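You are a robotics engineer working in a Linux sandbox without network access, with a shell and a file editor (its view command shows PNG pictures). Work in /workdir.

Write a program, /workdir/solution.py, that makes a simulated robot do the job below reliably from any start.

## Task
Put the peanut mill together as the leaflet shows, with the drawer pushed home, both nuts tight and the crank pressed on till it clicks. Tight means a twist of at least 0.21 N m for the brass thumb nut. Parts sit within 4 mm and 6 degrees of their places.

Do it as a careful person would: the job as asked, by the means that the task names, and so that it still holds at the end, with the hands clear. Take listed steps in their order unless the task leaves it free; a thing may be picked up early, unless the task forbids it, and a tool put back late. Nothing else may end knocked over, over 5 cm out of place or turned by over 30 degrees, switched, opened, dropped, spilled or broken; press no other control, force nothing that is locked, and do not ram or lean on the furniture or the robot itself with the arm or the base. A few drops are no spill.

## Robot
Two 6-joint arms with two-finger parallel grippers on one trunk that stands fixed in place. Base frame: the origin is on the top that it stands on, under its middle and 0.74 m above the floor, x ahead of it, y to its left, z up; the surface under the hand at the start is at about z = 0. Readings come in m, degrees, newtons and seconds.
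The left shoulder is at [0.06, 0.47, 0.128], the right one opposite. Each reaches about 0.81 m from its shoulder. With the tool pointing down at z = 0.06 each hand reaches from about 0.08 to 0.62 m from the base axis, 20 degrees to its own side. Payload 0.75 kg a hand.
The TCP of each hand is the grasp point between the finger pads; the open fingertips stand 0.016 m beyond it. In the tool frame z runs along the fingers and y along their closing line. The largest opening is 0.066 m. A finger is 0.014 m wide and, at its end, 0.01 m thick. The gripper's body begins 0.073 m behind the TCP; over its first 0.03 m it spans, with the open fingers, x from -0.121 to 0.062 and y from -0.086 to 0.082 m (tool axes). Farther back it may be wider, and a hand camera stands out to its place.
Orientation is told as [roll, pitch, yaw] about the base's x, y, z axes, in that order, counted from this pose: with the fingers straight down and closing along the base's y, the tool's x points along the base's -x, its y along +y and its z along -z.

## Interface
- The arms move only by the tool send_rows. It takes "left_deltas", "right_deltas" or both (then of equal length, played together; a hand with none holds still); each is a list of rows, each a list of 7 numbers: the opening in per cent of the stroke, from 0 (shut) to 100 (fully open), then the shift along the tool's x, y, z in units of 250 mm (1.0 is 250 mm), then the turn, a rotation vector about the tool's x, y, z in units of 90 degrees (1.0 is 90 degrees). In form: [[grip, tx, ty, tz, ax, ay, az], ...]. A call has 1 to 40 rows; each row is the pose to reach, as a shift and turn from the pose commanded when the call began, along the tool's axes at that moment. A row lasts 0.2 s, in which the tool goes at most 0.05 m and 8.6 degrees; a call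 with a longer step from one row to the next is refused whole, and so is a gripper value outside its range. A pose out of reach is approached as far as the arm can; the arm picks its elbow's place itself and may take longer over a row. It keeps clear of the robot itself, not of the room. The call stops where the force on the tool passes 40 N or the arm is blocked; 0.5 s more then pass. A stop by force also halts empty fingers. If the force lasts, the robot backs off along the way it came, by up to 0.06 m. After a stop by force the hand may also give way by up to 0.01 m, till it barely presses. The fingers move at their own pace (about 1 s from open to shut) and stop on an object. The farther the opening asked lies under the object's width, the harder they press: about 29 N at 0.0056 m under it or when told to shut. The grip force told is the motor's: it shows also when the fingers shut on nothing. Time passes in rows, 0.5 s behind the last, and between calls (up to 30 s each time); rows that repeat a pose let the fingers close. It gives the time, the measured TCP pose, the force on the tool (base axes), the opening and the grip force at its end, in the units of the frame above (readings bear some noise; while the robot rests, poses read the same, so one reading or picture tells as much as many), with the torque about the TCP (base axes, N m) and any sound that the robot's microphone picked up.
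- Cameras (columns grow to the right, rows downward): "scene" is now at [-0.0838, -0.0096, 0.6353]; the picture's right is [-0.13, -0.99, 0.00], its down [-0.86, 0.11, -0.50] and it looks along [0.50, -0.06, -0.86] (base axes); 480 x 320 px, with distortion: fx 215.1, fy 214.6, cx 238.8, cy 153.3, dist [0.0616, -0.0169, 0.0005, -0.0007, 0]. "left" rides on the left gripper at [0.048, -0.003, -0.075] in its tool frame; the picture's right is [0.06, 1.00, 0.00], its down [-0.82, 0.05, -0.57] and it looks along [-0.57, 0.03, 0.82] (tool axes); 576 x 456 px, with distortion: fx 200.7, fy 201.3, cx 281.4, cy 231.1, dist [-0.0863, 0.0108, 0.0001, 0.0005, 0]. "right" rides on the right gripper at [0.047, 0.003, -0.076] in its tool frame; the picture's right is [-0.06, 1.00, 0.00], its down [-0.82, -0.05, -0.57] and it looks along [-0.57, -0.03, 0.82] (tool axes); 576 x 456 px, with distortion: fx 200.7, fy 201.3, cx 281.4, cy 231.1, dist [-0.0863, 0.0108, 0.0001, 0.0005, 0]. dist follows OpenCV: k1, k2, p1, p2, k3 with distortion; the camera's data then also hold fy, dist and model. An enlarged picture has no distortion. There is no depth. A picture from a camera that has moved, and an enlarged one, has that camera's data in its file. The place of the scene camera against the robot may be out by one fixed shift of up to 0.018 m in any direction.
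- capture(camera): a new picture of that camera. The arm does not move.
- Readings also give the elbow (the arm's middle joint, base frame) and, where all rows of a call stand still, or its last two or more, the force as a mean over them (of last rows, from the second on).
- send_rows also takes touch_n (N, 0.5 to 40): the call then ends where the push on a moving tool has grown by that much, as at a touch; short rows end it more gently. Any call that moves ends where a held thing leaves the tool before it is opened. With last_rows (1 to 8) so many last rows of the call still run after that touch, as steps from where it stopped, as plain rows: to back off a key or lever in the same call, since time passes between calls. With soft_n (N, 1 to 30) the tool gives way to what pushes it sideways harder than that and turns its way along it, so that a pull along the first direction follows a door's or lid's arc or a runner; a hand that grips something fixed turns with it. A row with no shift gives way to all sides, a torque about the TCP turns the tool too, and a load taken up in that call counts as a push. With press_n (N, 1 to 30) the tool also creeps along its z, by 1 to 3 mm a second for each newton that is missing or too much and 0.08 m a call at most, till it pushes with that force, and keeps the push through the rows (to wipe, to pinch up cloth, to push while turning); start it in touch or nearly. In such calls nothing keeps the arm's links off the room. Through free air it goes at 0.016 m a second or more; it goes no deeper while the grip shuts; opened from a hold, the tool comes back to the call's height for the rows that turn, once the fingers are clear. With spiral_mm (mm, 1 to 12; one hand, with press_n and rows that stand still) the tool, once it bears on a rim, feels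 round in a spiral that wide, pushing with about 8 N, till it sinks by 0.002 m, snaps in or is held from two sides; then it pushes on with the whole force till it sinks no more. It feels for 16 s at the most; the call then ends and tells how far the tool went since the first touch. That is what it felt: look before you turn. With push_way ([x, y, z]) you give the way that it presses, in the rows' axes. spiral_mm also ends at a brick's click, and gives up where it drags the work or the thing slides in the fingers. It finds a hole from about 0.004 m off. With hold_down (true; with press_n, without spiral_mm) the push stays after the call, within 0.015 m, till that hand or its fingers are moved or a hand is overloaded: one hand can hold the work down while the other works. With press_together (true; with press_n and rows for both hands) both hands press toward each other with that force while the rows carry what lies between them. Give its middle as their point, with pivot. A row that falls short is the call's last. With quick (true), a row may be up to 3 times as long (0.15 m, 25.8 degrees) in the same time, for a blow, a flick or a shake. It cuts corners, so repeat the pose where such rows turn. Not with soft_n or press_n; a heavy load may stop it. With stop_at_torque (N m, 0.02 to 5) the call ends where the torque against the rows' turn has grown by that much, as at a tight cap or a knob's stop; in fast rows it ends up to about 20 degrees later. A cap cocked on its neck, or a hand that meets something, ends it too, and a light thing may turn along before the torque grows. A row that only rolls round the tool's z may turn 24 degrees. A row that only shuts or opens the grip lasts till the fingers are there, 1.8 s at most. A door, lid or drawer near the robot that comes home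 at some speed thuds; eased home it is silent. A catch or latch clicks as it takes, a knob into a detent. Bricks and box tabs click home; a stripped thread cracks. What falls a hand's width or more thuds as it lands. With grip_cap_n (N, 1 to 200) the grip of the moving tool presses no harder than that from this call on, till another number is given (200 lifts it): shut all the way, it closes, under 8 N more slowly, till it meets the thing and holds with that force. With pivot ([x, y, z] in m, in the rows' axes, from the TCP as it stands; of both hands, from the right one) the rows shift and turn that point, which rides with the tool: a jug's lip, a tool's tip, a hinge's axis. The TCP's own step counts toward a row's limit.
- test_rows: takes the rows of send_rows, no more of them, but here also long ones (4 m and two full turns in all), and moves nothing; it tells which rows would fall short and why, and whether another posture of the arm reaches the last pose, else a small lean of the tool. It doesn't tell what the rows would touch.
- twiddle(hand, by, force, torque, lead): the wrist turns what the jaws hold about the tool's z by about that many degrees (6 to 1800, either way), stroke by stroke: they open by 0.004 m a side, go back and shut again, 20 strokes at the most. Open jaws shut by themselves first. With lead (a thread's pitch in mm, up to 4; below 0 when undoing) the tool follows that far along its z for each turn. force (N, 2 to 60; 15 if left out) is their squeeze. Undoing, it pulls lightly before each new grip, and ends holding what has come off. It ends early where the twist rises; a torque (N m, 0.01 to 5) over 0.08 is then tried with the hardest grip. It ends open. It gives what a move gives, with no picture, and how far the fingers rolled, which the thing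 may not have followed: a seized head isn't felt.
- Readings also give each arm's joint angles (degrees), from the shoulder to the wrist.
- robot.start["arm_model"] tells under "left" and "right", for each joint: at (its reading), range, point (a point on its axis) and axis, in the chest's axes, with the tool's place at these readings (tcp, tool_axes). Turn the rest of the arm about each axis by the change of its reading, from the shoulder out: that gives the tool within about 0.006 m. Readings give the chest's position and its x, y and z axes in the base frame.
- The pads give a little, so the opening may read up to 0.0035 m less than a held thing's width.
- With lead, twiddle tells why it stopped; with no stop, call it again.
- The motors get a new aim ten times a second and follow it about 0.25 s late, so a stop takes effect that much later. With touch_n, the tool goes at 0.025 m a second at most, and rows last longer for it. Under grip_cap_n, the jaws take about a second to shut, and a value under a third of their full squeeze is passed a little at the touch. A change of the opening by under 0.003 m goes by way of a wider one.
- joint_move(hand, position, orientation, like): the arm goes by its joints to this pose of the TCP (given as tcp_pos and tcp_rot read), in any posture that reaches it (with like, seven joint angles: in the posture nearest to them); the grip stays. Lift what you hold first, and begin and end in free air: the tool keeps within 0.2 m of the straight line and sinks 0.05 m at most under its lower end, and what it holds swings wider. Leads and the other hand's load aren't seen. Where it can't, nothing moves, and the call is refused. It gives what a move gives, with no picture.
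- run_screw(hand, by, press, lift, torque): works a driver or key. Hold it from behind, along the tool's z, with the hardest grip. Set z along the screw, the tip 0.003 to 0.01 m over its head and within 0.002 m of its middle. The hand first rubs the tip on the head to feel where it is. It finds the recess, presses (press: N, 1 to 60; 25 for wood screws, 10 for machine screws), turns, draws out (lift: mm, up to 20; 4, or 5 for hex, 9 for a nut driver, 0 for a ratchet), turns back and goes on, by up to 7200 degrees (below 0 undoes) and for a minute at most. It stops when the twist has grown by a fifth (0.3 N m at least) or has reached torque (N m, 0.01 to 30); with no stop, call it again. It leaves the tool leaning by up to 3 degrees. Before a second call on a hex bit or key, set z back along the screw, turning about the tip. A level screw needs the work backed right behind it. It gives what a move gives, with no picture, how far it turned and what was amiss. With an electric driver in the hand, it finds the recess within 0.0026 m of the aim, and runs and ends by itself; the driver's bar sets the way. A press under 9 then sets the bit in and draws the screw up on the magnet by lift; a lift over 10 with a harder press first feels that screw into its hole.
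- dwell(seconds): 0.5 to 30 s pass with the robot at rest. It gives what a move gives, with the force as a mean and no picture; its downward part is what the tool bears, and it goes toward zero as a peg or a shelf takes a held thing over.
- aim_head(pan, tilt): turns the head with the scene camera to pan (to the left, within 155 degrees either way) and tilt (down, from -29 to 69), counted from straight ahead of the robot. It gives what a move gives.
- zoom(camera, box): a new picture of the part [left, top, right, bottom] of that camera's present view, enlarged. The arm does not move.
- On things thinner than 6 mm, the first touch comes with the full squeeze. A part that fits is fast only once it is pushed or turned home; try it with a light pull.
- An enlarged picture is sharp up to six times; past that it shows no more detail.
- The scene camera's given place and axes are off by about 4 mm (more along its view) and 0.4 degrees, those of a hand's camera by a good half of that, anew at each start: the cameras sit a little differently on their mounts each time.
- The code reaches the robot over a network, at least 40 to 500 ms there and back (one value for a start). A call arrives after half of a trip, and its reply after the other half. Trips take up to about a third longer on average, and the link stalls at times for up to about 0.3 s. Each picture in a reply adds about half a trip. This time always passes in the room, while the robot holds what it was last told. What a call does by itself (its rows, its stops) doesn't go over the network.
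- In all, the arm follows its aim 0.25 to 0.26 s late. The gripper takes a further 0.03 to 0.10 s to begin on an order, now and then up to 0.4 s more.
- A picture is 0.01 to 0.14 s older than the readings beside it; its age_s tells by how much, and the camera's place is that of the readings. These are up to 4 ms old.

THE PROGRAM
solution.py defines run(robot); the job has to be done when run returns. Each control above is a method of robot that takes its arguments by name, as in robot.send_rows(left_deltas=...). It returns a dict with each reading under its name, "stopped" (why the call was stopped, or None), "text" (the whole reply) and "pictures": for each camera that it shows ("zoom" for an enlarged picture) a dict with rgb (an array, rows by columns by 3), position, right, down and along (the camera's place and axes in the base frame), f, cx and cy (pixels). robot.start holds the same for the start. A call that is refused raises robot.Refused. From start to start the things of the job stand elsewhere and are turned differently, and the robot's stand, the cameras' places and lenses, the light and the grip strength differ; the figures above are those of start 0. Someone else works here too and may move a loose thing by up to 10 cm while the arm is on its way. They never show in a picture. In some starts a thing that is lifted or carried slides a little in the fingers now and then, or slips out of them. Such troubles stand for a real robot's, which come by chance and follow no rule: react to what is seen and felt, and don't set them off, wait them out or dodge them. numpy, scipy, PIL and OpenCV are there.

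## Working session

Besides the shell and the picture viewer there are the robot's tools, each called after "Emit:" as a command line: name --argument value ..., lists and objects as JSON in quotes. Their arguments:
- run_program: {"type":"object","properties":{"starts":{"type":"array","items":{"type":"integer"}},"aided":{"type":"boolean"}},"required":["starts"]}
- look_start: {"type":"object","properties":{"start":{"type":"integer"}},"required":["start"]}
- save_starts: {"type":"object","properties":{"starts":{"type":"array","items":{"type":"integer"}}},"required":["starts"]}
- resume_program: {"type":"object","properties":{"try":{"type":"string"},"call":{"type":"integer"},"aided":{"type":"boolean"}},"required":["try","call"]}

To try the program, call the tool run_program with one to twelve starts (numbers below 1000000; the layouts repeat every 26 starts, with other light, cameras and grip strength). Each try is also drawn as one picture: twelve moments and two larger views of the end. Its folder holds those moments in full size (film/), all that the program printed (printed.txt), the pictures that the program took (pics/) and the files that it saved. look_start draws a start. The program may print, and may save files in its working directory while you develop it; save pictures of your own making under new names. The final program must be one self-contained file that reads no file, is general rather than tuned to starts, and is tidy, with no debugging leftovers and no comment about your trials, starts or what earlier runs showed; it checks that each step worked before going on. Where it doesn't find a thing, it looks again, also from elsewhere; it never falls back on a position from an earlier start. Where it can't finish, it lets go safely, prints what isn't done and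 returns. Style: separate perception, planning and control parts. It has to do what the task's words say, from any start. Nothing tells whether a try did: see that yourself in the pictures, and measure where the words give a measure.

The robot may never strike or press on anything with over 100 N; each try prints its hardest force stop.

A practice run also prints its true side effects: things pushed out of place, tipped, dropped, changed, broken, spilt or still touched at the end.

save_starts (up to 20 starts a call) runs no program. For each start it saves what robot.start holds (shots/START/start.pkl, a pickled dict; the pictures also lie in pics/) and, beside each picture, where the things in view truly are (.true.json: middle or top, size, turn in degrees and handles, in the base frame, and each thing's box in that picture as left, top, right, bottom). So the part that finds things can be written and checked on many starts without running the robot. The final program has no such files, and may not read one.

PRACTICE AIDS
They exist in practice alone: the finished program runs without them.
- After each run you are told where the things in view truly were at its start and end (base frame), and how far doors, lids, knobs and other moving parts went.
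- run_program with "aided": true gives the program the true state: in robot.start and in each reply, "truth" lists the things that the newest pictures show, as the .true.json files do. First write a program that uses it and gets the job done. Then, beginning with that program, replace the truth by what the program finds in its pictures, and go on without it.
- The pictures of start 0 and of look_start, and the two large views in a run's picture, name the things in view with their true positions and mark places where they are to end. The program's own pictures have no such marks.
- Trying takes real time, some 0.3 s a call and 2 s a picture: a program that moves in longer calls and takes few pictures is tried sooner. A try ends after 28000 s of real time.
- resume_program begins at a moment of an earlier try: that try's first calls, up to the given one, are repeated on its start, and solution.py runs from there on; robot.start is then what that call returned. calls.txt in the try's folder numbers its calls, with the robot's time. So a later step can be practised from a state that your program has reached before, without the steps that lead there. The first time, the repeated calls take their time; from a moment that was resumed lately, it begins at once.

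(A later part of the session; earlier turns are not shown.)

```bash
cd /workdir/dev; cat devtail.py build.py off.py fake.py dry.py trial_topple.py; cat ../lg
```

```text
# ============================ DEV ONLY ============================
import pickle as _pk, time as _time, traceback as _tb, base64 as _b64, zlib as _zl
np.set_printoptions(suppress=True, precision=2, linewidth=200)
class _D: calls=0; pics=0; job=None; log=open('log.txt','w'); views=[]; cur=None; truth=None
def _say(*a):
    print('[%d %.0fs]'%(_D.calls,_D.job.link.readings['clock'] if _D.job else 0),*a,file=_D.log,flush=True)
def _wrap(cls,name):
    def deco(f):
        orig=getattr(cls,name); setattr(cls,name,lambda self,*a,**k:f(orig,self,*a,**k))
    return deco
def _p6(P): return '%s %s'%((P.p*1000).round(1),np.degrees(rotvec_of(P.R)).round(1))
def _s6(s): return '%s %s'%((s[:3]*1000).round(1),np.degrees(s[3:]).round(1))
@_wrap(Link,'call')
def _(orig,self,name,**k):
    _D.calls+=1; r=orig(self,name,**k)
    if r.get('truth'): _D.truth=r['truth']
    extra=[l for l in r['text'].split('\n') if not l.startswith(('clock','left_','right_','chest','head pan','left joints','right joints'))]
    if name not in('zoom','capture') and (extra or r['stopped']): _say('   ',name,{a:b for a,b in k.items() if 'deltas' not in a and a!='push_way'},' / '.join(extra)[:500], '' if r['stopped'] is None or r['stopped'] in r['text'] else r['stopped'])
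    return r
def _held(self): return [_p6(self.belief.pose('body').inv()*self.belief.pose(n)) for n,p in self.belief.parent.items() if p==self.hand and n in SHAPES]
@_wrap(Arm,'follow')
def _(orig,self,path,touching=False,**k):
    goal=self.chain.forward(path[-1]); d=np.linalg.norm(goal.p-self.pose.p)*1000
    try: return orig(self,path,touching,**k)
    finally:
        R=self.link.readings
        _say('  move',self.hand[0],'T' if touching else ' ','%5.1f'%d,'to',(goal.p*1000).round(0),'err',_s6(self.pose.minus(goal)),'F',np.array(R[self.hand+'_force']).round(0),'gap %.1f'%(self.gap*1000),*_held(self),
             *(('dq',np.degrees(self.true_angles-path[-1]).round(2),self.friction.scale.round(2),np.degrees(self.friction.sag).round(1)) if DEV.get('dq') else ()))
@_wrap(Arm,'set_opening')
def _(orig,self,o):
    r=orig(self,o); _say('  grip',self.hand[0],'%.0f'%(o*1000),'gap %.1f'%(self.gap*1000),'force',r[self.hand+'_grip_force']); return r
@_wrap(Arm,'twist_until')
def _(orig,self,*a,**k):
    P=self.pose; ok=orig(self,*a,**k); r=self.link.readings
    _say('  twist',self.hand[0],ok,'turned',_s6(self.pose.minus(P)),'torque',r[self.hand+'_wrist_torque'],'gap %.1f'%(self.gap*1000),r[self.hand+'_grip_force']); _nuts(self); return ok
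def _nuts(arm):
    if DEV.get('nuts'):
        arm.link.call('capture',camera=arm.hand); _say('      nut',[(t['yaw'],t['tilt'],t['foot_top_z'][0]) for t in _D.truth if 'thumb' in t['name'] and np.linalg.norm(t['centre']-arm.pose.p)<.04])
@_wrap(Arm,'roll')
def _(orig,self,*a,**k):
    t=self.link.readings['clock']; tw=orig(self,*a,**k); r=self.link.readings
    _say('  roll',self.hand[0],[round(x[0]) for x in a[1:]],'pinch',_p6(self.belief.pose('body').inv()*self.pose*Pose(PINCH*EZ,TOOL_DOWN)),'F',np.array(r[self.hand+'_force']).round(0),'gap %.1f'%(self.gap*1000),r[self.hand+'_grip_force'],'%.1fs'%(r['clock']-t)); _nuts(self)
def _flush():
    if _D.cur is not None: cv2.imwrite('v%03d.jpg'%_D.cur[2],_D.cur[1]); _D.cur=None
@_wrap(Sight,'picture')
def _(orig,self,*a,**k):
    _flush(); v=orig(self,*a,**k); v.number=_D.calls
    _D.views.append((_D.calls,v.camera,_pk.dumps(_state(_D.job))))
    return v
_hunt=hunt_pose; _last=[]
def hunt_pose(*a,**k):
    f=_hunt(*a,**k); _last.append(f); return f
@_wrap(Sight,'measure')
def _(orig,self,view,name,slack=None,**kw):
    before=self.belief.pose(view.camera).inv()*self.belief.pose(name); _last.clear(); t=_time.time()
    ok=orig(self,view,name,slack,**kw)
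    cam=self.belief.pose(view.camera); view.pose=cam; now=self.belief.pose(name); step=now.minus(cam*before)
    rel='' if name in HANDS or name=='body' or not self.belief.knows('body') else 'in mill '+_p6(self.belief.pose('body').inv()*now)
    _say(' see',view.camera[:5],name,'OK' if ok else 'FAIL',' '.join('%.2f/%d'%(f.support,f.count) for f in _last),'moved',_s6(step),rel,'f%.0f %.1fs'%(view.f[0],_time.time()-t))
    if _D.cur is None or _D.cur[0] is not view:
        _flush(); _D.cur=[view,cv2.resize(view.rgb[:,:,::-1].copy(),None,fx=1.5,fy=1.5,interpolation=cv2.INTER_CUBIC),view.number]
    th=Thing(fingertips(self.link.gap(name)),now) if name in HANDS else self.thing(name)
    o=Outline(view,th,self.things(name))
    if len(o):
        for p in (o.in_picture(now)[0]+.5)*1.5-.5: cv2.circle(_D.cur[1],(int(p[0]*16),int(p[1]*16)),14,((255,255,0) if name=='body' else (0,255,0)) if ok else (0,0,255),-1,cv2.LINE_AA,4)
    return ok
@_wrap(Sight,'tell_apart')
def _(orig,self,hand,name,suspects):
    global hunt_pose
    keep=hunt_pose; fits=[]
    def hunt_pose(*a): f=keep(*a); fits.append(f); return f
    try: return orig(self,hand,name,suspects)
    finally:
        hunt_pose=keep; _pk.dump([(t.pose.p,t.pose.R) for t in suspects],open('suspects%d.pkl'%_D.calls,'wb'))
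        _say(' apart',name,(suspects[0].middle*1000).round(),' '.join('%.2f/%.0f'%(f.support,f.pose.lean) for f in sorted(fits[:len(suspects)],key=lambda f:-f.support)))
@_wrap(Planner,'way_to_right')
def _(orig,self,name):
    hand,grasp,place=orig(self,name); _say(' righting',hand,*[np.degrees(self.chains[hand].natural(p*grasp.tool)).round() for p in (self.belief.pose(name),place)],_p6(place)); return hand,grasp,place
def _state(job):
    b=job.belief
    return dict(x=b.x,P=b.P,slots=b.slots,nominal={k:(v.p,v.R) for k,v in b.nominal.items()},parent=b.parent,angles=b.angles,
                arms={h:(a.aim,a.opening,a.sense,vars(a.friction)) for h,a in job.arms.items()},gaps={h:job.link.gap(h) for h in HANDS},calls=_D.calls,
                extra={k:v for k,v in vars(job).items() if k not in('link','belief','sight','planner','arms','grasp','taken_from')},taken=job.taken_from and (job.taken_from.p,job.taken_from.R),
                grasp=job.grasp and {**vars(job.grasp),'tool':(job.grasp.tool.p,job.grasp.tool.R)})
def _restore(job,s):
    b=job.belief; b.x,b.P,b.slots,b.parent,b.angles=s['x'],s['P'],s['slots'],s['parent'],s['angles']; b.nominal={k:Pose(*v) for k,v in s['nominal'].items()}
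    for h,v in s['arms'].items():
        a=job.arms[h]; a.aim,a.opening=v[:2]
        if len(v)>2: a.sense=v[2]; vars(a.friction).update(v[3] if 'scale' in v[3] else {})
    if s.get('grasp'): job.grasp=Grasp(**{**s['grasp'],'tool':Pose(*s['grasp']['tool'])})
    job.taken_from=s.get('taken') and Pose(*s['taken'])
    _D.calls=s['calls']; vars(job).update(s['extra'])
    if 'calibrated' not in s['extra']: job.calibrated=set(HANDS)
def checkpoint(label):
    st={k:v for k,v in _D.start.items() if k!='truth'}; st['pictures']={c:{**p,'rgb':np.zeros_like(p['rgb'])} for c,p in st['pictures'].items()}
    open('ck%d.bin'%_D.calls,'wb').write(_zl.compress(_pk.dumps((st,_state(_D.job))))); _say('=== checkpoint',_D.calls,label,'offsets',*[np.degrees(_D.job.belief.joint_error(h)).round(1) for h in HANDS])
def truth(*names):
    names=[" nut" if n=="nut" else n for n in names]
    for t in _D.truth or []:
        if any(n in t['name'] for n in names): _say('   truth',{k:v for k,v in t.items() if k not in('box','size')})
@_wrap(Job,'__init__')
def _(orig,self,robot):
    if DEV.get('state'):
        st,s=_pk.loads(_zl.decompress(_b64.b64decode(DEV['state']))); now=robot.start; robot.start=st; _D.start=st
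        orig(self,robot); _D.job=self; _restore(self,s)
        if 'clock' in now: self.link.readings=now
        else: self.link.readings=robot.dwell(seconds=0.5); _D.calls+=1
    else:
        _D.start=robot.start; orig(self,robot); _D.job=self
for _n in DEV.get('trace',()):
    def _mk(n):
        @_wrap(Job,n)
        def _(orig,self,*a,**k):
            if n in DEV.get('marks',()): checkpoint('%s %s'%(n,[x for x in a if isinstance(x,str)]))
            else: _say('---',n,[x for x in a if isinstance(x,str)])
            if n=='recover' and _D.truth:
                self.link.call('capture',camera='scene'); truth(a[0].split()[-1])
            try: return orig(self,*a,**k)
            except Trouble as e: _say('!!! trouble in',n,':',e); raise
    if hasattr(Job,_n): _mk(_n)
@_wrap(Job,'attempt')
def _(orig,self,step,name):
    if name in self.done: self.done.remove(name); return
    return orig(self,step,name)
_run=globals().get('trial',run)
def run(robot):
    t=_time.time()
    try: _run(robot)
    except Exception as e: _say(repr(e) if isinstance(e,Trouble) else _tb.format_exc()); print(_tb.format_exc()[-200:])
    finally:
        _flush()
        if _D.job: checkpoint('end')
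        _pk.dump(_D.views,open('views.pkl','wb')); _say('real time %.0f'%(_time.time()-t))
"""build.py [final | dev] [trial file] [checkpoint file]"""
import sys,base64,os
sys.argv[2:]=[a if a=='-' else os.path.abspath(a) for a in sys.argv[2:]]; os.chdir('/workdir/dev')
mods='head geo mat solids shapes edges search belief sight kin plan parts link arm job'.split()
src='\n\n'.join(open(m+'.py').read().rstrip('\n')+'\n' for m in mods)
if sys.argv[1]=='dev':
    DEV=dict(trace='survey inspect stand_up calibrate lift release fit_drawer push_drawer_home stack check_seated fit_nut hand_over press_crank screw recover put_down fit_crank clear_away'.split(),
             marks='calibrate fit_drawer push_drawer_home stack fit_nut hand_over fit_crank screw recover stand_up'.split(),dq=os.environ.get('DQ'),nuts=os.environ.get('NUTS'))
    if len(sys.argv)>2 and sys.argv[2]!='-': src+='\n\n'+open(sys.argv[2]).read()
    if len(sys.argv)>3: DEV['state']=base64.b64encode(open(sys.argv[3],'rb').read()).decode()
    src+='\nDEV=%r\n'%DEV+open('devtail.py').read()
open('/workdir/solution.py','w').write(src)
compile(src,'solution.py','exec'); print('built',len(src.split('\n')),'lines')
"""offline replay: from off import *; job,view=load(run,call)"""
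import pickle,zlib,glob,json,os,sys,time,types
MODS='head geo mat solids shapes edges search belief sight kin plan parts link arm job'.split()
for _m in MODS: exec(compile(open(f'/workdir/dev/{_m}.py').read(),_m,'exec'))
np.set_printoptions(suppress=True,precision=2,linewidth=190)
def loadpic(path):
    p=json.load(open(path[:-4]+'.json')); p['rgb']=cv2.imread(path)[:,:,::-1].copy()
    for k in ('position','right','down','along'): p[k]=np.array(p[k])
    return p
def restore(job,s):
    b=job.belief; b.x,b.P,b.slots,b.parent,b.angles=s['x'].copy(),s['P'].copy(),s['slots'],s['parent'],s['angles']; b.nominal={k:Pose(*v) for k,v in s['nominal'].items()}
    job.link.readings={**job.link.readings,**{h+'_finger_gap':g for h,g in s['gaps'].items()}}; vars(job).update(s['extra'])
def rundir(run): return glob.glob('/workdir/runs/%03d_*'%run)[0] if isinstance(run,int) else '/workdir/runs/'+run
def jobof(run,ck=None):
    d=rundir(run); st,s=pickle.loads(zlib.decompress(open(d+'/ck%d.bin'%ck if ck else glob.glob(d+'/ck*.bin')[0],'rb').read()))
    job=Job(types.SimpleNamespace(start=st)); restore(job,s); return job
def views(run): return pickle.load(open(rundir(run)+'/views.pkl','rb'))
def load(run,call):
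    job=jobof(run); V=views(run); k=[v[0] for v in V].index(call); restore(job,pickle.loads(V[k][2]))
    files=sorted(f for f in glob.glob(rundir(run)+'/pics/*zoom.png'))
    view=View(loadpic(files[k-len(V)]),V[k][1]); view.pose=job.belief.pose(view.camera); return job,view
def draw(view,things,others=(),scale=1.5,img=None,col=(0,255,0)):
    if img is None: img=cv2.resize(view.rgb[:,:,::-1].copy(),None,fx=scale,fy=scale,interpolation=cv2.INTER_CUBIC)
    for t in things:
        o=Outline(view,t,[x for x in list(things)+list(others) if x is not t])
        if len(o):
            for p in (o.in_picture(t.pose)[0]+.5)*scale-.5: cv2.circle(img,(int(p[0]*16),int(p[1]*16)),14,col,-1,cv2.LINE_AA,4)
    return img
def tile(ims,cols,out='/tmp/m.png'):
    h=max(i.shape[0] for i in ims); w=max(i.shape[1] for i in ims); M=np.zeros(((len(ims)+cols-1)//cols*h,cols*w,3),np.uint8)
    for k,i in enumerate(ims):
        r,c=divmod(k,cols); M[r*h:r*h+i.shape[0],c*w:c*w+i.shape[1]]=i
    cv2.imwrite(out,M)
def s6(s): return '%s %s'%((s[:3]*1000).round(1),np.degrees(s[3:]).round(1))
def p6(P): return s6(np.r_[P.p,rotvec_of(P.R)])
import sys; sys.path.insert(0,"/workdir/dev"); from off import *
TR={'peanut mill body':('body',(10.4,0,-62.5)),'mill drawer':('drawer',(-32.45,0,-22.5)),'grinding ring':('ring',(0,0,-11)),'grinding spindle':('spindle',(0,0,-59)),'mill hopper':('hopper',(0,0,-27.5)),'hopper cover':('cover',(0,0,-13)),'brass thumb nut':('near nut',(0,0,-9)),'mill crank':('crank',(0,35.2,-27))}
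def truths(tr): return [(TR[t['name']][0],upright(t['centre'],t['yaw']+90)*Pose(vec(*TR[t['name']][1])*MM)) for t in tr if t['name'] in TR]
class Fake:
    Refused=KeyError
    def __init__(s,st):
        s.start=pickle.load(open(f'/workdir/shots/{st}/start.pkl','rb')); t=json.load(open(f'/workdir/shots/{st}/pics/000_scene.true.json'))
        s.truth=truths(t if isinstance(t,list) else t.get('things') or t.get('truth'))
    def zoom(s,camera,box):
        p=s.start['pictures'][camera]; v=View(p); k=v.size[0]/(box[2]-box[0]); W,H=v.size.astype(int)
        q={a:p[a] for a in ('position','right','down','along')}; q.update(f=v.f[0]*k,cx=(v.centre[0]-box[0])*k,cy=(v.centre[1]-box[1])*k,rgb=np.zeros((H,W,3),np.uint8))
        z=View(q); uv=np.stack(np.meshgrid(np.arange(W),np.arange(H)),-1).reshape(-1,2)
        m=v.project(z.pose.p+z.rays(uv)).reshape(H,W,2).astype(np.float32)
        q['rgb']=cv2.remap(np.ascontiguousarray(v.rgb),m,None,cv2.INTER_CUBIC,borderMode=cv2.BORDER_REPLICATE); return dict(pictures=dict(zoom=q))
STARTS=sorted(int(s) for s in os.listdir('/workdir/shots'))
"""dry run: perfect kinematics and sight, random layouts; reports planning troubles and least clearances"""
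import sys; sys.path.insert(0,"/workdir/dev"); from fake import *
import off, traceback
def truejob(st):
    f=Fake(st); job=Job(f)
    for n,p in f.truth:
        if n=='near nut' and job.belief.knows(n): n='far nut'
        job.belief.put(n,p,spread(1,1,1))
    return job
class V:
    def has_colour(s,uv,m): return np.ones(uv.shape[:-1])
    def project(s,p): return p[...,:2]
def make(st,mill=None,moves={}):
    job=truejob(st); b=job.belief; job.link.readings=dict(job.link.readings); job.log=[]; job.step=None
    if mill is not None: b.put('body',mill,spread(1,1,1))
    for n,p in moves.items(): b.put(n,p,spread(1,1,1))
    S=job.sight; S.picture=lambda *a,**k:V(); S.measure=lambda *a,**k:True; S.take_stock=lambda *a,**k:[]
    for hand,arm in job.arms.items():
        def gap(arm=arm,hand=hand):
            job.link.readings[hand+'_finger_gap']=max(arm.opening,job.grasp.width if job.grasp and (job.load(hand) or job.gripping==hand) else 0)
        def follow(path,touching=False,arm=arm,hand=hand,gap=gap):
            gap(); load=job.load(hand); P=job.planner; obs=P.obstacles(hand,load,job.step)
            for q in path[::-3][::-1]:
                if load and touching and job.step!=None and b.pose(load).p[2]<0.0005 and b.pose(load).p[0]<.17 and load!='drawer': break
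                b.angles[hand]=q; pose=arm.pose; sol=gripper(arm.gap)
                body=P.clearance(sol[2:],pose,obs); fing=P.clearance(sol[:2],pose,obs)
                pole=P.clearance([Block(s.cloud(10*MM)/MM,UNKNOWN) for s in (DRAWER[0],DRAWER[-1])],b.pose(load),P.fixtures) if load=='drawer' else .1
                job.log.append((job.step,hand,body,fing,pole,np.degrees(q)))
            if job.step=='crank' and load and job.level('crank')<.181: job.link.sounds='click'
        def set_opening(o,arm=arm,hand=hand,gap=gap):
            arm.opening=o; job.gripping=hand if o==0 and sys._getframe(1).f_code.co_name=='lift' else None; gap()
        arm.follow=follow; arm.set_opening=set_opening
    job.gripping=None
    def screw(hand,name,side):
        arm=job.arms[hand]; seat=SEATS[name].place
        for az in (STROKE/2,-STROKE/2,0): arm.glide(b.pose('body')*seat*nut_grasp(-90*side+az).tool)
        b.put(name,b.pose('body')*seat,spread(1,1,1),'body')
    job.screw=screw; lift=job.lift; job.picks=[]
    def lift2(hand,name,g):
        t=b.pose(name)*g.tool; P=job.planner
        job.picks.append('%s%s c%.1f g%.0f%s'%(hand[0],name[:3],P.grasp_cost(hand,g,b.pose(name),P.obstacles(hand,name)),1000*P.clearance(HAND_GUARD,t,P.guards),' y%+.0f l%.0f'%(g.tool.p[1]*1000,180-t.lean) if name=='drawer' else ' l%.0f'%(180-t.lean) if 'nut' in name else '')); lift(hand,name,g)
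    job.lift=lift2
    def attempt(step,name):
        job.step=name; step(name)
    job.attempt=attempt
    return job
def report(job):
    out=[]
    for st in dict.fromkeys(l[0] for l in job.log):
        L=np.array([l[2:5] for l in job.log if l[0]==st])*1000; m=L.min(0)
        if m[0]<8 or m[1]<2 or m[2]<4: out.append('%s body %.0f fing %.0f pole %.0f'%(st,*m))
    return out
def one(seed):
    import io,contextlib
    r=np.random.default_rng(seed); st=STARTS[r.integers(len(STARTS))]
    mill=None if seed<13 else upright((r.uniform(.21,.26),r.uniform(.022,.08),0),r.uniform(-16,16))
    if seed<13: st=seed
    job=make(st,mill); o=io.StringIO()
    try:
        with contextlib.redirect_stdout(o): job.assemble()
    except Exception: o.write(traceback.format_exc()[-400:])
    m=job.belief.pose('body')
    return '%d st%d %s %.0f %s %s'%(seed,st,(m.p[:2]*1000).round(),m.yaw,o.getvalue().strip().replace('The mill is put together.','ok'),report(job)+[p for p in job.picks if 'dra' in p or 'nea' in p or 'far' in p or 'g30' not in p or 'c0' not in p])
if __name__=='__main__':
    from multiprocessing import Pool
    with Pool(os.cpu_count()) as p:
        for s in p.imap(one,map(int,sys.argv[1].split(",")) if "," in sys.argv[1] else range(int(sys.argv[1]),int(sys.argv[2]))): print(s,flush=True)
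def trial(robot):
    job=Job(robot); job.survey('drawer'); r=np.random.default_rng(int(abs(job.belief.pose('body').p[0])*1e6))
    def tr(name):
        job.link.call('capture',camera='scene'); return [((np.array(t['centre'])*1000).round().tolist(),t['tilt']) for t in _D.truth if (name.split()[-1] in t['name'].split()[-1])]
    for name in NAMES:
        hand='left' if name in ('drawer','near nut','far nut') else 'right'
        try:
            job.use(hand); home=job.belief.pose(name); job.pick(hand,name); arm=job.arms[hand]
            for k in range(30):
                a=r.uniform(0,360); turn=about(about(EZ,a)@EX,r.uniform(45,60) if 'nut' in name else 28); P=job.belief.pose(name)
                place=Pose(home.p+vec(*r.uniform(-.02,.02,2),.06 if 'nut' in name else .03),turn@P.R); goal=place*job.holding(hand,name)
                if job.planner.cost(hand,[goal],.05,job.planner.obstacles(hand,name))<1: break
            job.travel(hand,goal); job.belief.forget(name); arm.set_opening(FULL_GAP); arm.glide(arm.pose.shifted(.06*EZ)); job.rest(hand)
            _say('DROP',name,tr(name))
            job.locate(name,True); _say('DROP believed',(job.sight.thing(name).middle*1000).round(),round(job.belief.pose(name).lean))
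            for h in HANDS: job.rest(h)
            _say('DROP after',tr(name))
            if np.linalg.norm(job.belief.pose(name).p-home.p)>.1:
                job.use(hand); job.pick(hand,name); job.put_down(hand,name,Pose(home.p),bearing(job.arms[hand].chain.shoulder,home.p)); job.rest(hand)
        except Trouble as e:
            _say('DROP trouble',name,e,tr(name)); job.clear_away()
NAMES=('spindle','near nut','far nut')
#!/bin/bash
# lg run from to [width] : compact log
f=$(ls -d /workdir/runs/$1/log.txt /workdir/runs/$1*/log.txt 2>/dev/null | head -1)
sed 's/  */ /g; s/\[ /[/g; s/ \]/]/g; s/-0\. /0 /g; s/\([0-9]\)\. /\1 /g; s/\([0-9]\)\.\]/\1]/g; s/ f[0-9]* [0-9.]*s$//' $f | { [ -z "$DQ" ] && sed 's/ dq .*//' || cat; } | awk -v a=${2:-0} -v b=${3:-99999} '{ if (match($0,/^\[[0-9]+ /)) n=substr($0,2,RLENGTH-2)+0; if (n>=a && n<=b) print }' | cut -c1-${4:-200}
```

```bash
cd /workdir; ls runs | tail -16; ./lg 037_start31 70 135 210 | grep -av "checkpoint"
```

```text
034_start8
035_start0
036_start0
037_start27
037_start28
037_start29
037_start30
037_start31
037_start32
037_start33
037_start34
037_start35
037_start36
037_start37
037_start38
038_start0
[70 223s] see right body OK 0.88/380 moved [-0.1 0.2 0.2] [0 0 0]
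[70 223s] see right ring OK 0.76/117 moved [0 0 0] [0 0 0] in mill [0.8 -0.5 74.3] [-0.1 -0.1 64.7]
[70 223s] --- release ['right', 'ring', 'body']
[71 226s] grip r 66 gap 66.0 force 0.1
[72 228s] move r 45.0 to [208 26 143] err [-0.8 0.8 2.8] [0.5 0 -0.1] F [2 6 -0] gap 66.0
[72 228s] --- check_seated ['right', 'ring']
[73 228s] see right body OK 0.90/438 moved [0.2 -0.6 -0.3] [-0.1 0 -0]
[73 228s] see right ring OK 0.78/154 moved [0.8 -0.4 -0.1] [0 0.1 -0] in mill [0.7 -0.5 73.9] [0.1 0.1 64.7]
[73 228s] --- lift ['right', 'spindle']
[74 241s] move r 365.8 to [183 -336 179] err [0.5 2.6 4.6] [1.1 -1.7 -0.3] F [3 3 1] gap 50.2
[75 243s] move r 64.6 to [183 -336 119] err [0.1 -1.4 0.3] [0.2 0.2 0.1] F [1 0 3] gap 50.2
[76 243s] see right spindle OK 0.82/135 moved [0.1 1.6 0.8] [0.1 0.2 0] in mill [-108 -347.1 4.6] [0 0.1 -8.9]
[77 247s] move r 22.6 to [176 -328 100] err [-0.2 0.7 0.6] [0.3 -0.2 0.2] F [1 0 3] gap 50.2
[78 247s] see right spindle OK 0.81/135 moved [-0.2 0.2 -0] [0 0 -0.1] in mill [-108 -346.9 4.7] [0 0.1 -9]
[79 250s] move r T 33.1 to [164 -316 71] err [0.9 0.9 -0.9] [0 -0.1 0.3] F [0 -1 3] gap 50.2
[80 252s] grip r 0 gap 17.6 force 27.4
[81 254s] move r 30.0 to [163 -315 100] err [0.7 0.4 -1.7] [-0.3 0.3 0] F [0 0 -6] gap 17.6 [-107.6 -346.9 33] [-0.3 0.4 -9]
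[82 260s] move r 384.3 to [214 44 227] err [2 -6 -14.7] [-2.6 0.3 -0.2] F [-2 -12 -5] gap 17.7 [0.2 -9.2 146.3] [-2.6 -0.9 -71.2]
[83 262s] move r 7.1 to [214 44 209] err [4.1 1.4 3.5] [0.2 -0.7 -0.1] F [4 4 0] gap 17.7 [5.1 0.8 146.5] [0.5 -0.6 -71.1]
[84 262s] see right body OK 0.80/336 moved [-0.2 -0.5 -0.1] [-0.1 0 0]
[84 262s] see right ring OK 0.54/111 0.52/111 moved [0 0 0] [0 0 -0] in mill [0.7 -0.6 73.9] [0.1 0.1 64.7]
[84 262s] see right spindle OK 0.26/96 0.53/94 moved [1.3 -2.9 0.4] [0.5 -2.8 -0] in mill [6.2 -2.3 146.6] [2.4 -3 -71.1]
[85 268s] move r 16.7 to [216 48 196] err [-1 3.2 -0.4] [0.2 0.3 -0.3] F [0 1 1] gap 17.6 [-0.8 3.7 129.8] [0.1 0.4 -69.9]
[86 268s] see right body OK 0.83/349 moved [0 0 0.1] [0 0 -0]
[86 268s] see right ring OK 0.65/101 0.66/100 moved [0 0 -0] [0 0 0] in mill [0.8 -0.5 73.9] [0.1 0.1 64.7]
[86 268s] see right spindle OK 0.53/97 0.57/82 moved [0.1 0 -0] [-0.1 0 0] in mill [-0.1 3.4 129.4] [0 0.3 -69.9]
[87 274s] move r T 10.7 to [216 48 185] err [-1.3 1.9 0.1] [0.7 -0.1 -0.2] F [0 2 4] gap 17.6 [-0.8 2.9 119.3] [0.7 0.3 -69.7]
[88 274s] see right body OK 0.84/351 moved [-0.1 0 -0.1] [0 0 -0]
[88 274s] see right ring OK 0.57/97 0.57/97 moved [0 0 -0] [0 0 0] in mill [0.7 -0.5 73.9] [0.1 0.1 64.7]
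[88 274s] see right spindle OK 0.52/98 0.60/93 moved [0 0 -0] [0 0 -0] in mill [-0.4 2.9 119.1] [0.8 0.3 -69.7]
[89 280s] move r T 12.2 to [216 48 173] err [-0.4 4.7 11.6] [1.9 -0.3 0.1] F [0 -1 9] gap 17.6 [1.1 6.7 118.6] [1.9 0.5 -69.4]
[90 280s] see right body OK 0.82/359 moved [0.1 -0.2 -0.2] [0 0 0]
[90 280s] see right ring OK 0.61/99 0.61/100 moved [-0.1 0 -0] [0 0 0] in mill [0.7 -0.5 73.9] [0.1 0.1 64.7]
[90 280s] see right spindle OK 0.51/97 0.56/98 moved [0 0 0] [0 0 0] in mill [1.8 6.6 118.1] [2 0.6 -69.4]
[91 289s] move r T 5.6 to [216 48 181] err [-1.2 1.7 3.9] [1.1 -0.3 0.1] F [4 7 3] gap 17.6 [-0.3 3.1 118.9] [1.2 0.2 -69.5]
[92 292s] move r T 12.2 to [216 48 172] err [-0.3 4 11] [1.9 -0.4 -0.3] F [1 3 8] gap 17.6 [1.1 6 117.8] [2 0.5 -69.8]
[93 292s] see right body OK 0.78/358 moved [0 0.2 0.2] [0 0 0]
[93 292s] see right ring OK 0.60/99 0.58/100 moved [-0.1 0 -0] [0 0 0] in mill [0.7 -0.5 73.9] [0.1 0.1 64.7]
[93 292s] see right spindle OK 0.46/97 0.53/98 moved [0 0 0] [0 0 0] in mill [1.5 5.9 117.5] [1.9 0.5 -69.8]
[94 302s] move r T 5.0 to [216 48 180] err [-1.3 2.3 3.8] [0.9 -0.3 -0.1] F [4 8 1] gap 17.6 [-0.5 3.5 118.2] [1 0.2 -69.6]
[95 304s] move r T 12.3 to [216 48 172] err [0.5 6 10.6] [2.4 -0.2 -0.1] F [2 4 10] gap 17.6 [2.2 8.5 116.8] [2.4 0.8 -69.6]
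[96 304s] see right body OK 0.78/361 moved [0 -0.2 -0.2] [0 0 -0]
[96 304s] see right ring OK 0.64/102 0.63/102 moved [0 0 -0] [0 0 0] in mill [0.7 -0.5 73.9] [0.2 0.1 64.7]
[96 304s] see right spindle OK 0.44/97 0.48/98 moved [0 0 0] [0 0 -0] in mill [2.6 8.6 116.5] [2.5 0.9 -69.6]
[97 315s] move r T 6.9 to [216 48 179] err [-2.1 3 4.5] [0.9 -0.5 0] F [4 7 1] gap 17.6 [-0.8 4.2 117.9] [1.1 -0.1 -69.5]
[98 317s] move r T 12.6 to [216 48 171] err [-1.2 5.1 11.1] [2.6 -0.3 -0.2] F [2 5 9] gap 17.6 [0.5 8.1 117] [2.6 0.9 -69.7]
[99 317s] see right body OK 0.77/363 moved [0 0 -0.1] [0 0 -0]
[99 317s] see right ring OK 0.58/101 0.58/100 moved [0 0 -0] [0 0 0] in mill [0.7 -0.5 73.9] [0.2 0.1 64.7]
[99 317s] see right spindle OK 0.46/97 0.56/95 moved [-0.5 -1.1 0] [0.7 0 -0] in mill [0.1 7.2 116.6] [3.3 1.3 -69.6]
[101 330s] move r T 4.8 to [216 50 179] err [-1.2 3.1 3.6] [0.9 -0.2 0] F [4 9 -0] gap 17.6 [-0.3 4.2 117.1] [0.9 0.2 -69.6]
[102 333s] move r T 12.5 to [216 50 170] err [-0.8 6.9 10.2] [2.3 -0.5 0.1] F [1 6 10] gap 17.6 [1.3 9.4 115.2] [2.5 0.6 -69.5]
[103 333s] see right body OK 0.74/358 moved [-0.2 0 0.1] [0 0 0]
[103 333s] see right ring FAIL 0.39/102 0.44/101 moved [0 0 -0] [0 0 -0] in mill [0.7 -0.5 73.9] [0.2 0.1 64.7]
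[103 333s] see right spindle OK 0.38/96 0.51/88 moved [-1.3 -2.1 3.9] [2.2 0.7 0] in mill [-0.1 7.5 118.6] [4.3 2.3 -69.5]
[104 340s] move r T 12.8 to [217 54 168] err [-3.6 5.9 8.2] [1.7 -0.6 0.4] F [3 4 8] gap 17.6 [-1.6 8.1 114.6] [2 0.2 -69.9]
[105 340s] see right body OK 0.73/327 moved [0 -0.2 -0] [0 0 -0]
[105 340s] see right ring OK 0.36/98 0.53/97 moved [-0.2 -0.1 -0] [0.1 -0.1 0] in mill [0.5 -0.6 73.8] [0.2 0 64.7]
[105 340s] see right spindle OK 0.48/91 0.48/86 moved [0 0 0] [0 0 -0.1] in mill [-1.2 7.9 114.1] [2.1 0.3 -70.1]
[106 347s] move r T 29.4 to [217 54 204] err [-2.8 3 1.6] [0.5 0 0.4] F [0 0 -5] gap 17.6 [-2.2 3.8 144.6] [0.5 0.2 -70.1]
[106 347s] !!! trouble in stack : the spindle does not find its way
[107 347s] truth {'name': 'grinding spindle', 'centre': [0.212, 0.041, 0.183], 'yaw': -160.0, 'tilt': 43, 'foot_top_z': [0.123, 0.243]}
[108 347s] see right spindle OK 0.44/89 0.54/92 moved [-1.1 -5 -0.7] [-3.6 0.4 -0] in mill [-3.6 -1.1 144.1] [-3.2 -1.1 -70.1]
[108 347s] --- survey ['spindle']
[110 347s] see scene body OK 0.89/747 moved [0 0 0] [0 0 -0]
[110 347s] see scene cover FAIL 0.00/0 moved [0 0 0] [0 0 -0] in mill [-87.8 -228.4 4.5] [0 0.1 -9.1]
[110 347s] see scene cover OK 0.95/223 moved [-0.1 0 0.2] [0 0 -0] in mill [-87.8 -228.3 4.7] [0 0.1 -9.1]
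[110 347s] see scene crank FAIL 0.00/0 moved [0 0 -0] [0 0 0] in mill [-185.4 -264.7 4.5] [0 0.1 -9.7]
[110 347s] see scene crank OK 0.90/184 moved [0 0 0.1] [0 0 0] in mill [-185.4 -264.7 4.6] [0 0.1 -9.7]
[110 347s] see scene hopper FAIL 0.00/0 moved [0 0 0] [0 0 0] in mill [6.5 -275.4 4] [0 0.1 -9.8]
[110 347s] see scene hopper OK 0.94/383 moved [-0.2 0 0.2] [0 0 0] in mill [6.3 -275.3 4.2] [0 0.1 -9.8]
[110 347s] see scene near nut OK 0.92/55 moved [0 -0.1 0] [0 0 0] in mill [-123.8 281.8 4.1] [0 0.1 -9.1]
[110 347s] see scene far nut OK 0.94/54 moved [0 0 -0] [0 0 -0] in mill [-129.6 218.1 4.1] [0 0.1 -9.1]
[111 354s] move r 17.9 to [217 55 223] err [-4.9 2 -1.4] [0.2 0.4 0.5] F [2 8 0] gap 17.6 [-4.8 3 159.6] [0 0.5 -69.7]
[112 355s] move r 17.4 to [217 55 205] err [0.8 -0.2 -0] [0.2 -0.4 0] F [1 5 -1] gap 17.6 [1.2 -0.1 142.9] [0.4 -0.3 -70.1]
[113 355s] see right body OK 0.73/321 moved [0.2 -0.2 -0] [0 0 -0]
[113 355s] see right ring OK 0.51/98 0.52/97 moved [-0.1 0 0] [0 0 0] in mill [0.3 -0.6 73.9] [0.1 -0.1 64.7]
[113 355s] see right spindle OK 0.49/90 0.53/91 moved [0 0 0] [0 0 0.2] in mill [1.8 -0.3 142.3] [0.4 -0.3 -70]
[114 361s] move r 12.2 to [217 55 193] err [0.5 1.6 1.2] [0 -0.1 -0] F [0 1 0] gap 17.6 [0.8 1.6 131.3] [0.1 0 -70]
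[115 361s] see right body OK 0.73/326 moved [-0.1 0 -0] [0 0 0]
[115 361s] see right ring OK 0.50/96 0.56/95 moved [-0.1 0 0] [0 0 0] in mill [0.3 -0.6 73.9] [0.1 0 64.7]
[115 361s] see right spindle OK 0.45/91 0.47/93 moved [0 0 0] [0.1 0 0] in mill [1.3 1.6 130.8] [0.1 0 -70]
[116 366s] move r T 11.8 to [218 55 182] err [-0.9 -0.1 1.2] [0.2 -0.2 0.2] F [-1 0 -1] gap 17.6 [-0.7 0.2 120.3] [0.3 -0.1 -69.8]
[117 366s] see right body OK 0.75/329 moved [-0.3 -0.3 -0.2] [0 0 0]
[117 366s] see right ring OK 0.54/92 0.58/90 moved [0 0 0] [0 0 0] in mill [0.3 -0.6 73.9] [0.2 0 64.7]
[117 366s] see right spindle OK 0.55/94 0.57/93 moved [0 0 0] [-0.1 0 0.4] in mill [-0.3 0.1 119.9] [0.1 -0.1 -69.4]
[118 372s] move r T 12.0 to [217 55 170] err [-1.4 -0.4 1.4] [0.3 0.1 0.1] F [0 1 0] gap 17.6 [-1.5 0.1 109.2] [0.2 0.2 -69.4]
[119 374s] move r T 12.1 to [217 55 160] err [-0.6 -0.6 2.2] [0.1 -0.1 -0.1] F [-1 -1 3] gap 17.6 [-0.5 -0.5 99.4] [0.2 -0.1 -69.6]
[120 376s] move r T 12.1 to [218 55 150] err [-0.8 1 6] [0.4 0 -0] F [0 -1 6] gap 17.6 [-0.6 1.6 93.4] [0.4 0.2 -69.5]
[121 376s] see right body OK 0.77/309 moved [0 0.1 0.1] [0 0 0]
[121 376s] see right ring OK 0.44/109 0.61/110 moved [0 0.3 0.4] [-0.1 0 -0] in mill [0.3 -0.4 74.2] [0.1 0 64.7]
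[121 376s] see right spindle OK 0.51/95 0.59/91 moved [0 0 0] [0 0 -0] in mill [-0.3 1.4 92.9] [0.4 0.2 -69.6]
[122 385s] move r T 3.2 to [218 55 152] err [-1.5 0 1.5] [0.3 0.1 -0.2] F [3 7 -1] gap 17.6 [-1.6 0.6 91.4] [0.3 0.2 -69.8]
[123 387s] move r T 12.1 to [218 55 142] err [4 -0.7 7.8] [0.8 -0.5 -0.3] F [0 -2 6] gap 17.6 [4.4 -0.5 87] [1 -0.1 -69.8]
[124 387s] see right body OK 0.79/312 moved [0 -0.1 -0.2] [0 0 -0]
[124 387s] see right ring OK 0.62/113 0.61/114 moved [0 0.1 0.2] [0.2 -0.1 0] in mill [0.4 -0.3 74.4] [0.1 -0.2 64.7]
[124 387s] see right spindle OK 0.43/80 0.38/63 moved [0 0 0] [0 0 0.1] in mill [5 -0.7 86.8] [1.1 -0.1 -69.8]
[125 397s] move r T 5.6 to [218 55 146] err [0.9 0.2 4.1] [0.4 -0.4 -0.3] F [3 6 0] gap 17.6 [1.3 0.4 87.8] [0.5 -0.2 -69.8]
[126 400s] move r T 12.1 to [218 55 138] err [0.8 2.5 10.7] [1.3 -0.3 -0.2] F [1 1 8] gap 17.6 [1.7 3.7 86.3] [1.4 0.3 -69.7]
[127 400s] see right body OK 0.77/310 moved [-0.2 -0.1 -0.1] [0 0 0]
[127 400s] see right ring OK 0.62/114 0.60/115 moved [0 0.1 0.1] [0.1 -0.1 0] in mill [0.4 -0.2 74.5] [0.1 -0.3 64.7]
[127 400s] see right spindle OK 0.47/95 0.49/93 moved [0 0 0] [0 0 -0.2] in mill [2.1 3.7 85.7] [1.5 0.3 -70]
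[128 409s] move r T 4.3 to [218 55 145] err [0.2 0 2.8] [0.4 -0.2 -0.4] F [3 6 -2] gap 17.6 [0.5 0.4 85.4] [0.5 0 -70.1]
[129 412s] move r T 11.0 to [218 55 137] err [0.1 2.6 9.9] [1.3 -0.2 -0.3] F [0 1 7] gap 17.6 [0.9 3.9 84.2] [1.4 0.4 -70]
[130 412s] see right body OK 0.77/307 moved [-0.3 -0.1 -0.1] [0 0 -0]
[130 412s] see right ring OK 0.63/115 0.63/116 moved [0 0.1 0.1] [0.1 -0.1 0] in mill [0.5 -0.1 74.6] [0.2 -0.5 64.7]
[130 412s] see right spindle OK 0.42/91 0.54/86 moved [0 -0.5 -2.7] [2.7 3.2 0.1] in mill [1 3.3 81.1] [2.5 4.7 -69.9]
[132 426s] move r T 5.2 to [214 59 143] err [-1.2 1.1 2.4] [0.2 0.1 -0.1] F [2 6 -1] gap 17.6 [-1.1 1.6 80.4] [0.2 0.2 -71.9]
[133 428s] move r T 6.2 to [214 59 139] err [-1.3 1.2 4.2] [0.6 -0.1 -0] F [-1 0 5] gap 17.6 [-0.8 2 78.5] [0.6 0.1 -71.8]
[134 428s] see right body OK 0.77/306 moved [0.1 0.1 0.2] [0 0 0]
[134 428s] see right ring OK 0.55/116 0.54/118 moved [0 0.1 0.1] [0.1 -0.1 0] in mill [0.5 -0.1 74.6] [0.2 -0.6 64.7]
[134 428s] see right spindle OK 0.49/83 0.59/87 moved [1.5 -0.6 -0.4] [-1.1 -1.9 0.1] in mill [0.8 0.7 77.7] [0.4 -2.2 -71.6]
[134 428s] --- release ['right', 'spindle', 'body']
[135 432s] grip r 34 gap 34.4 force 0.1
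```

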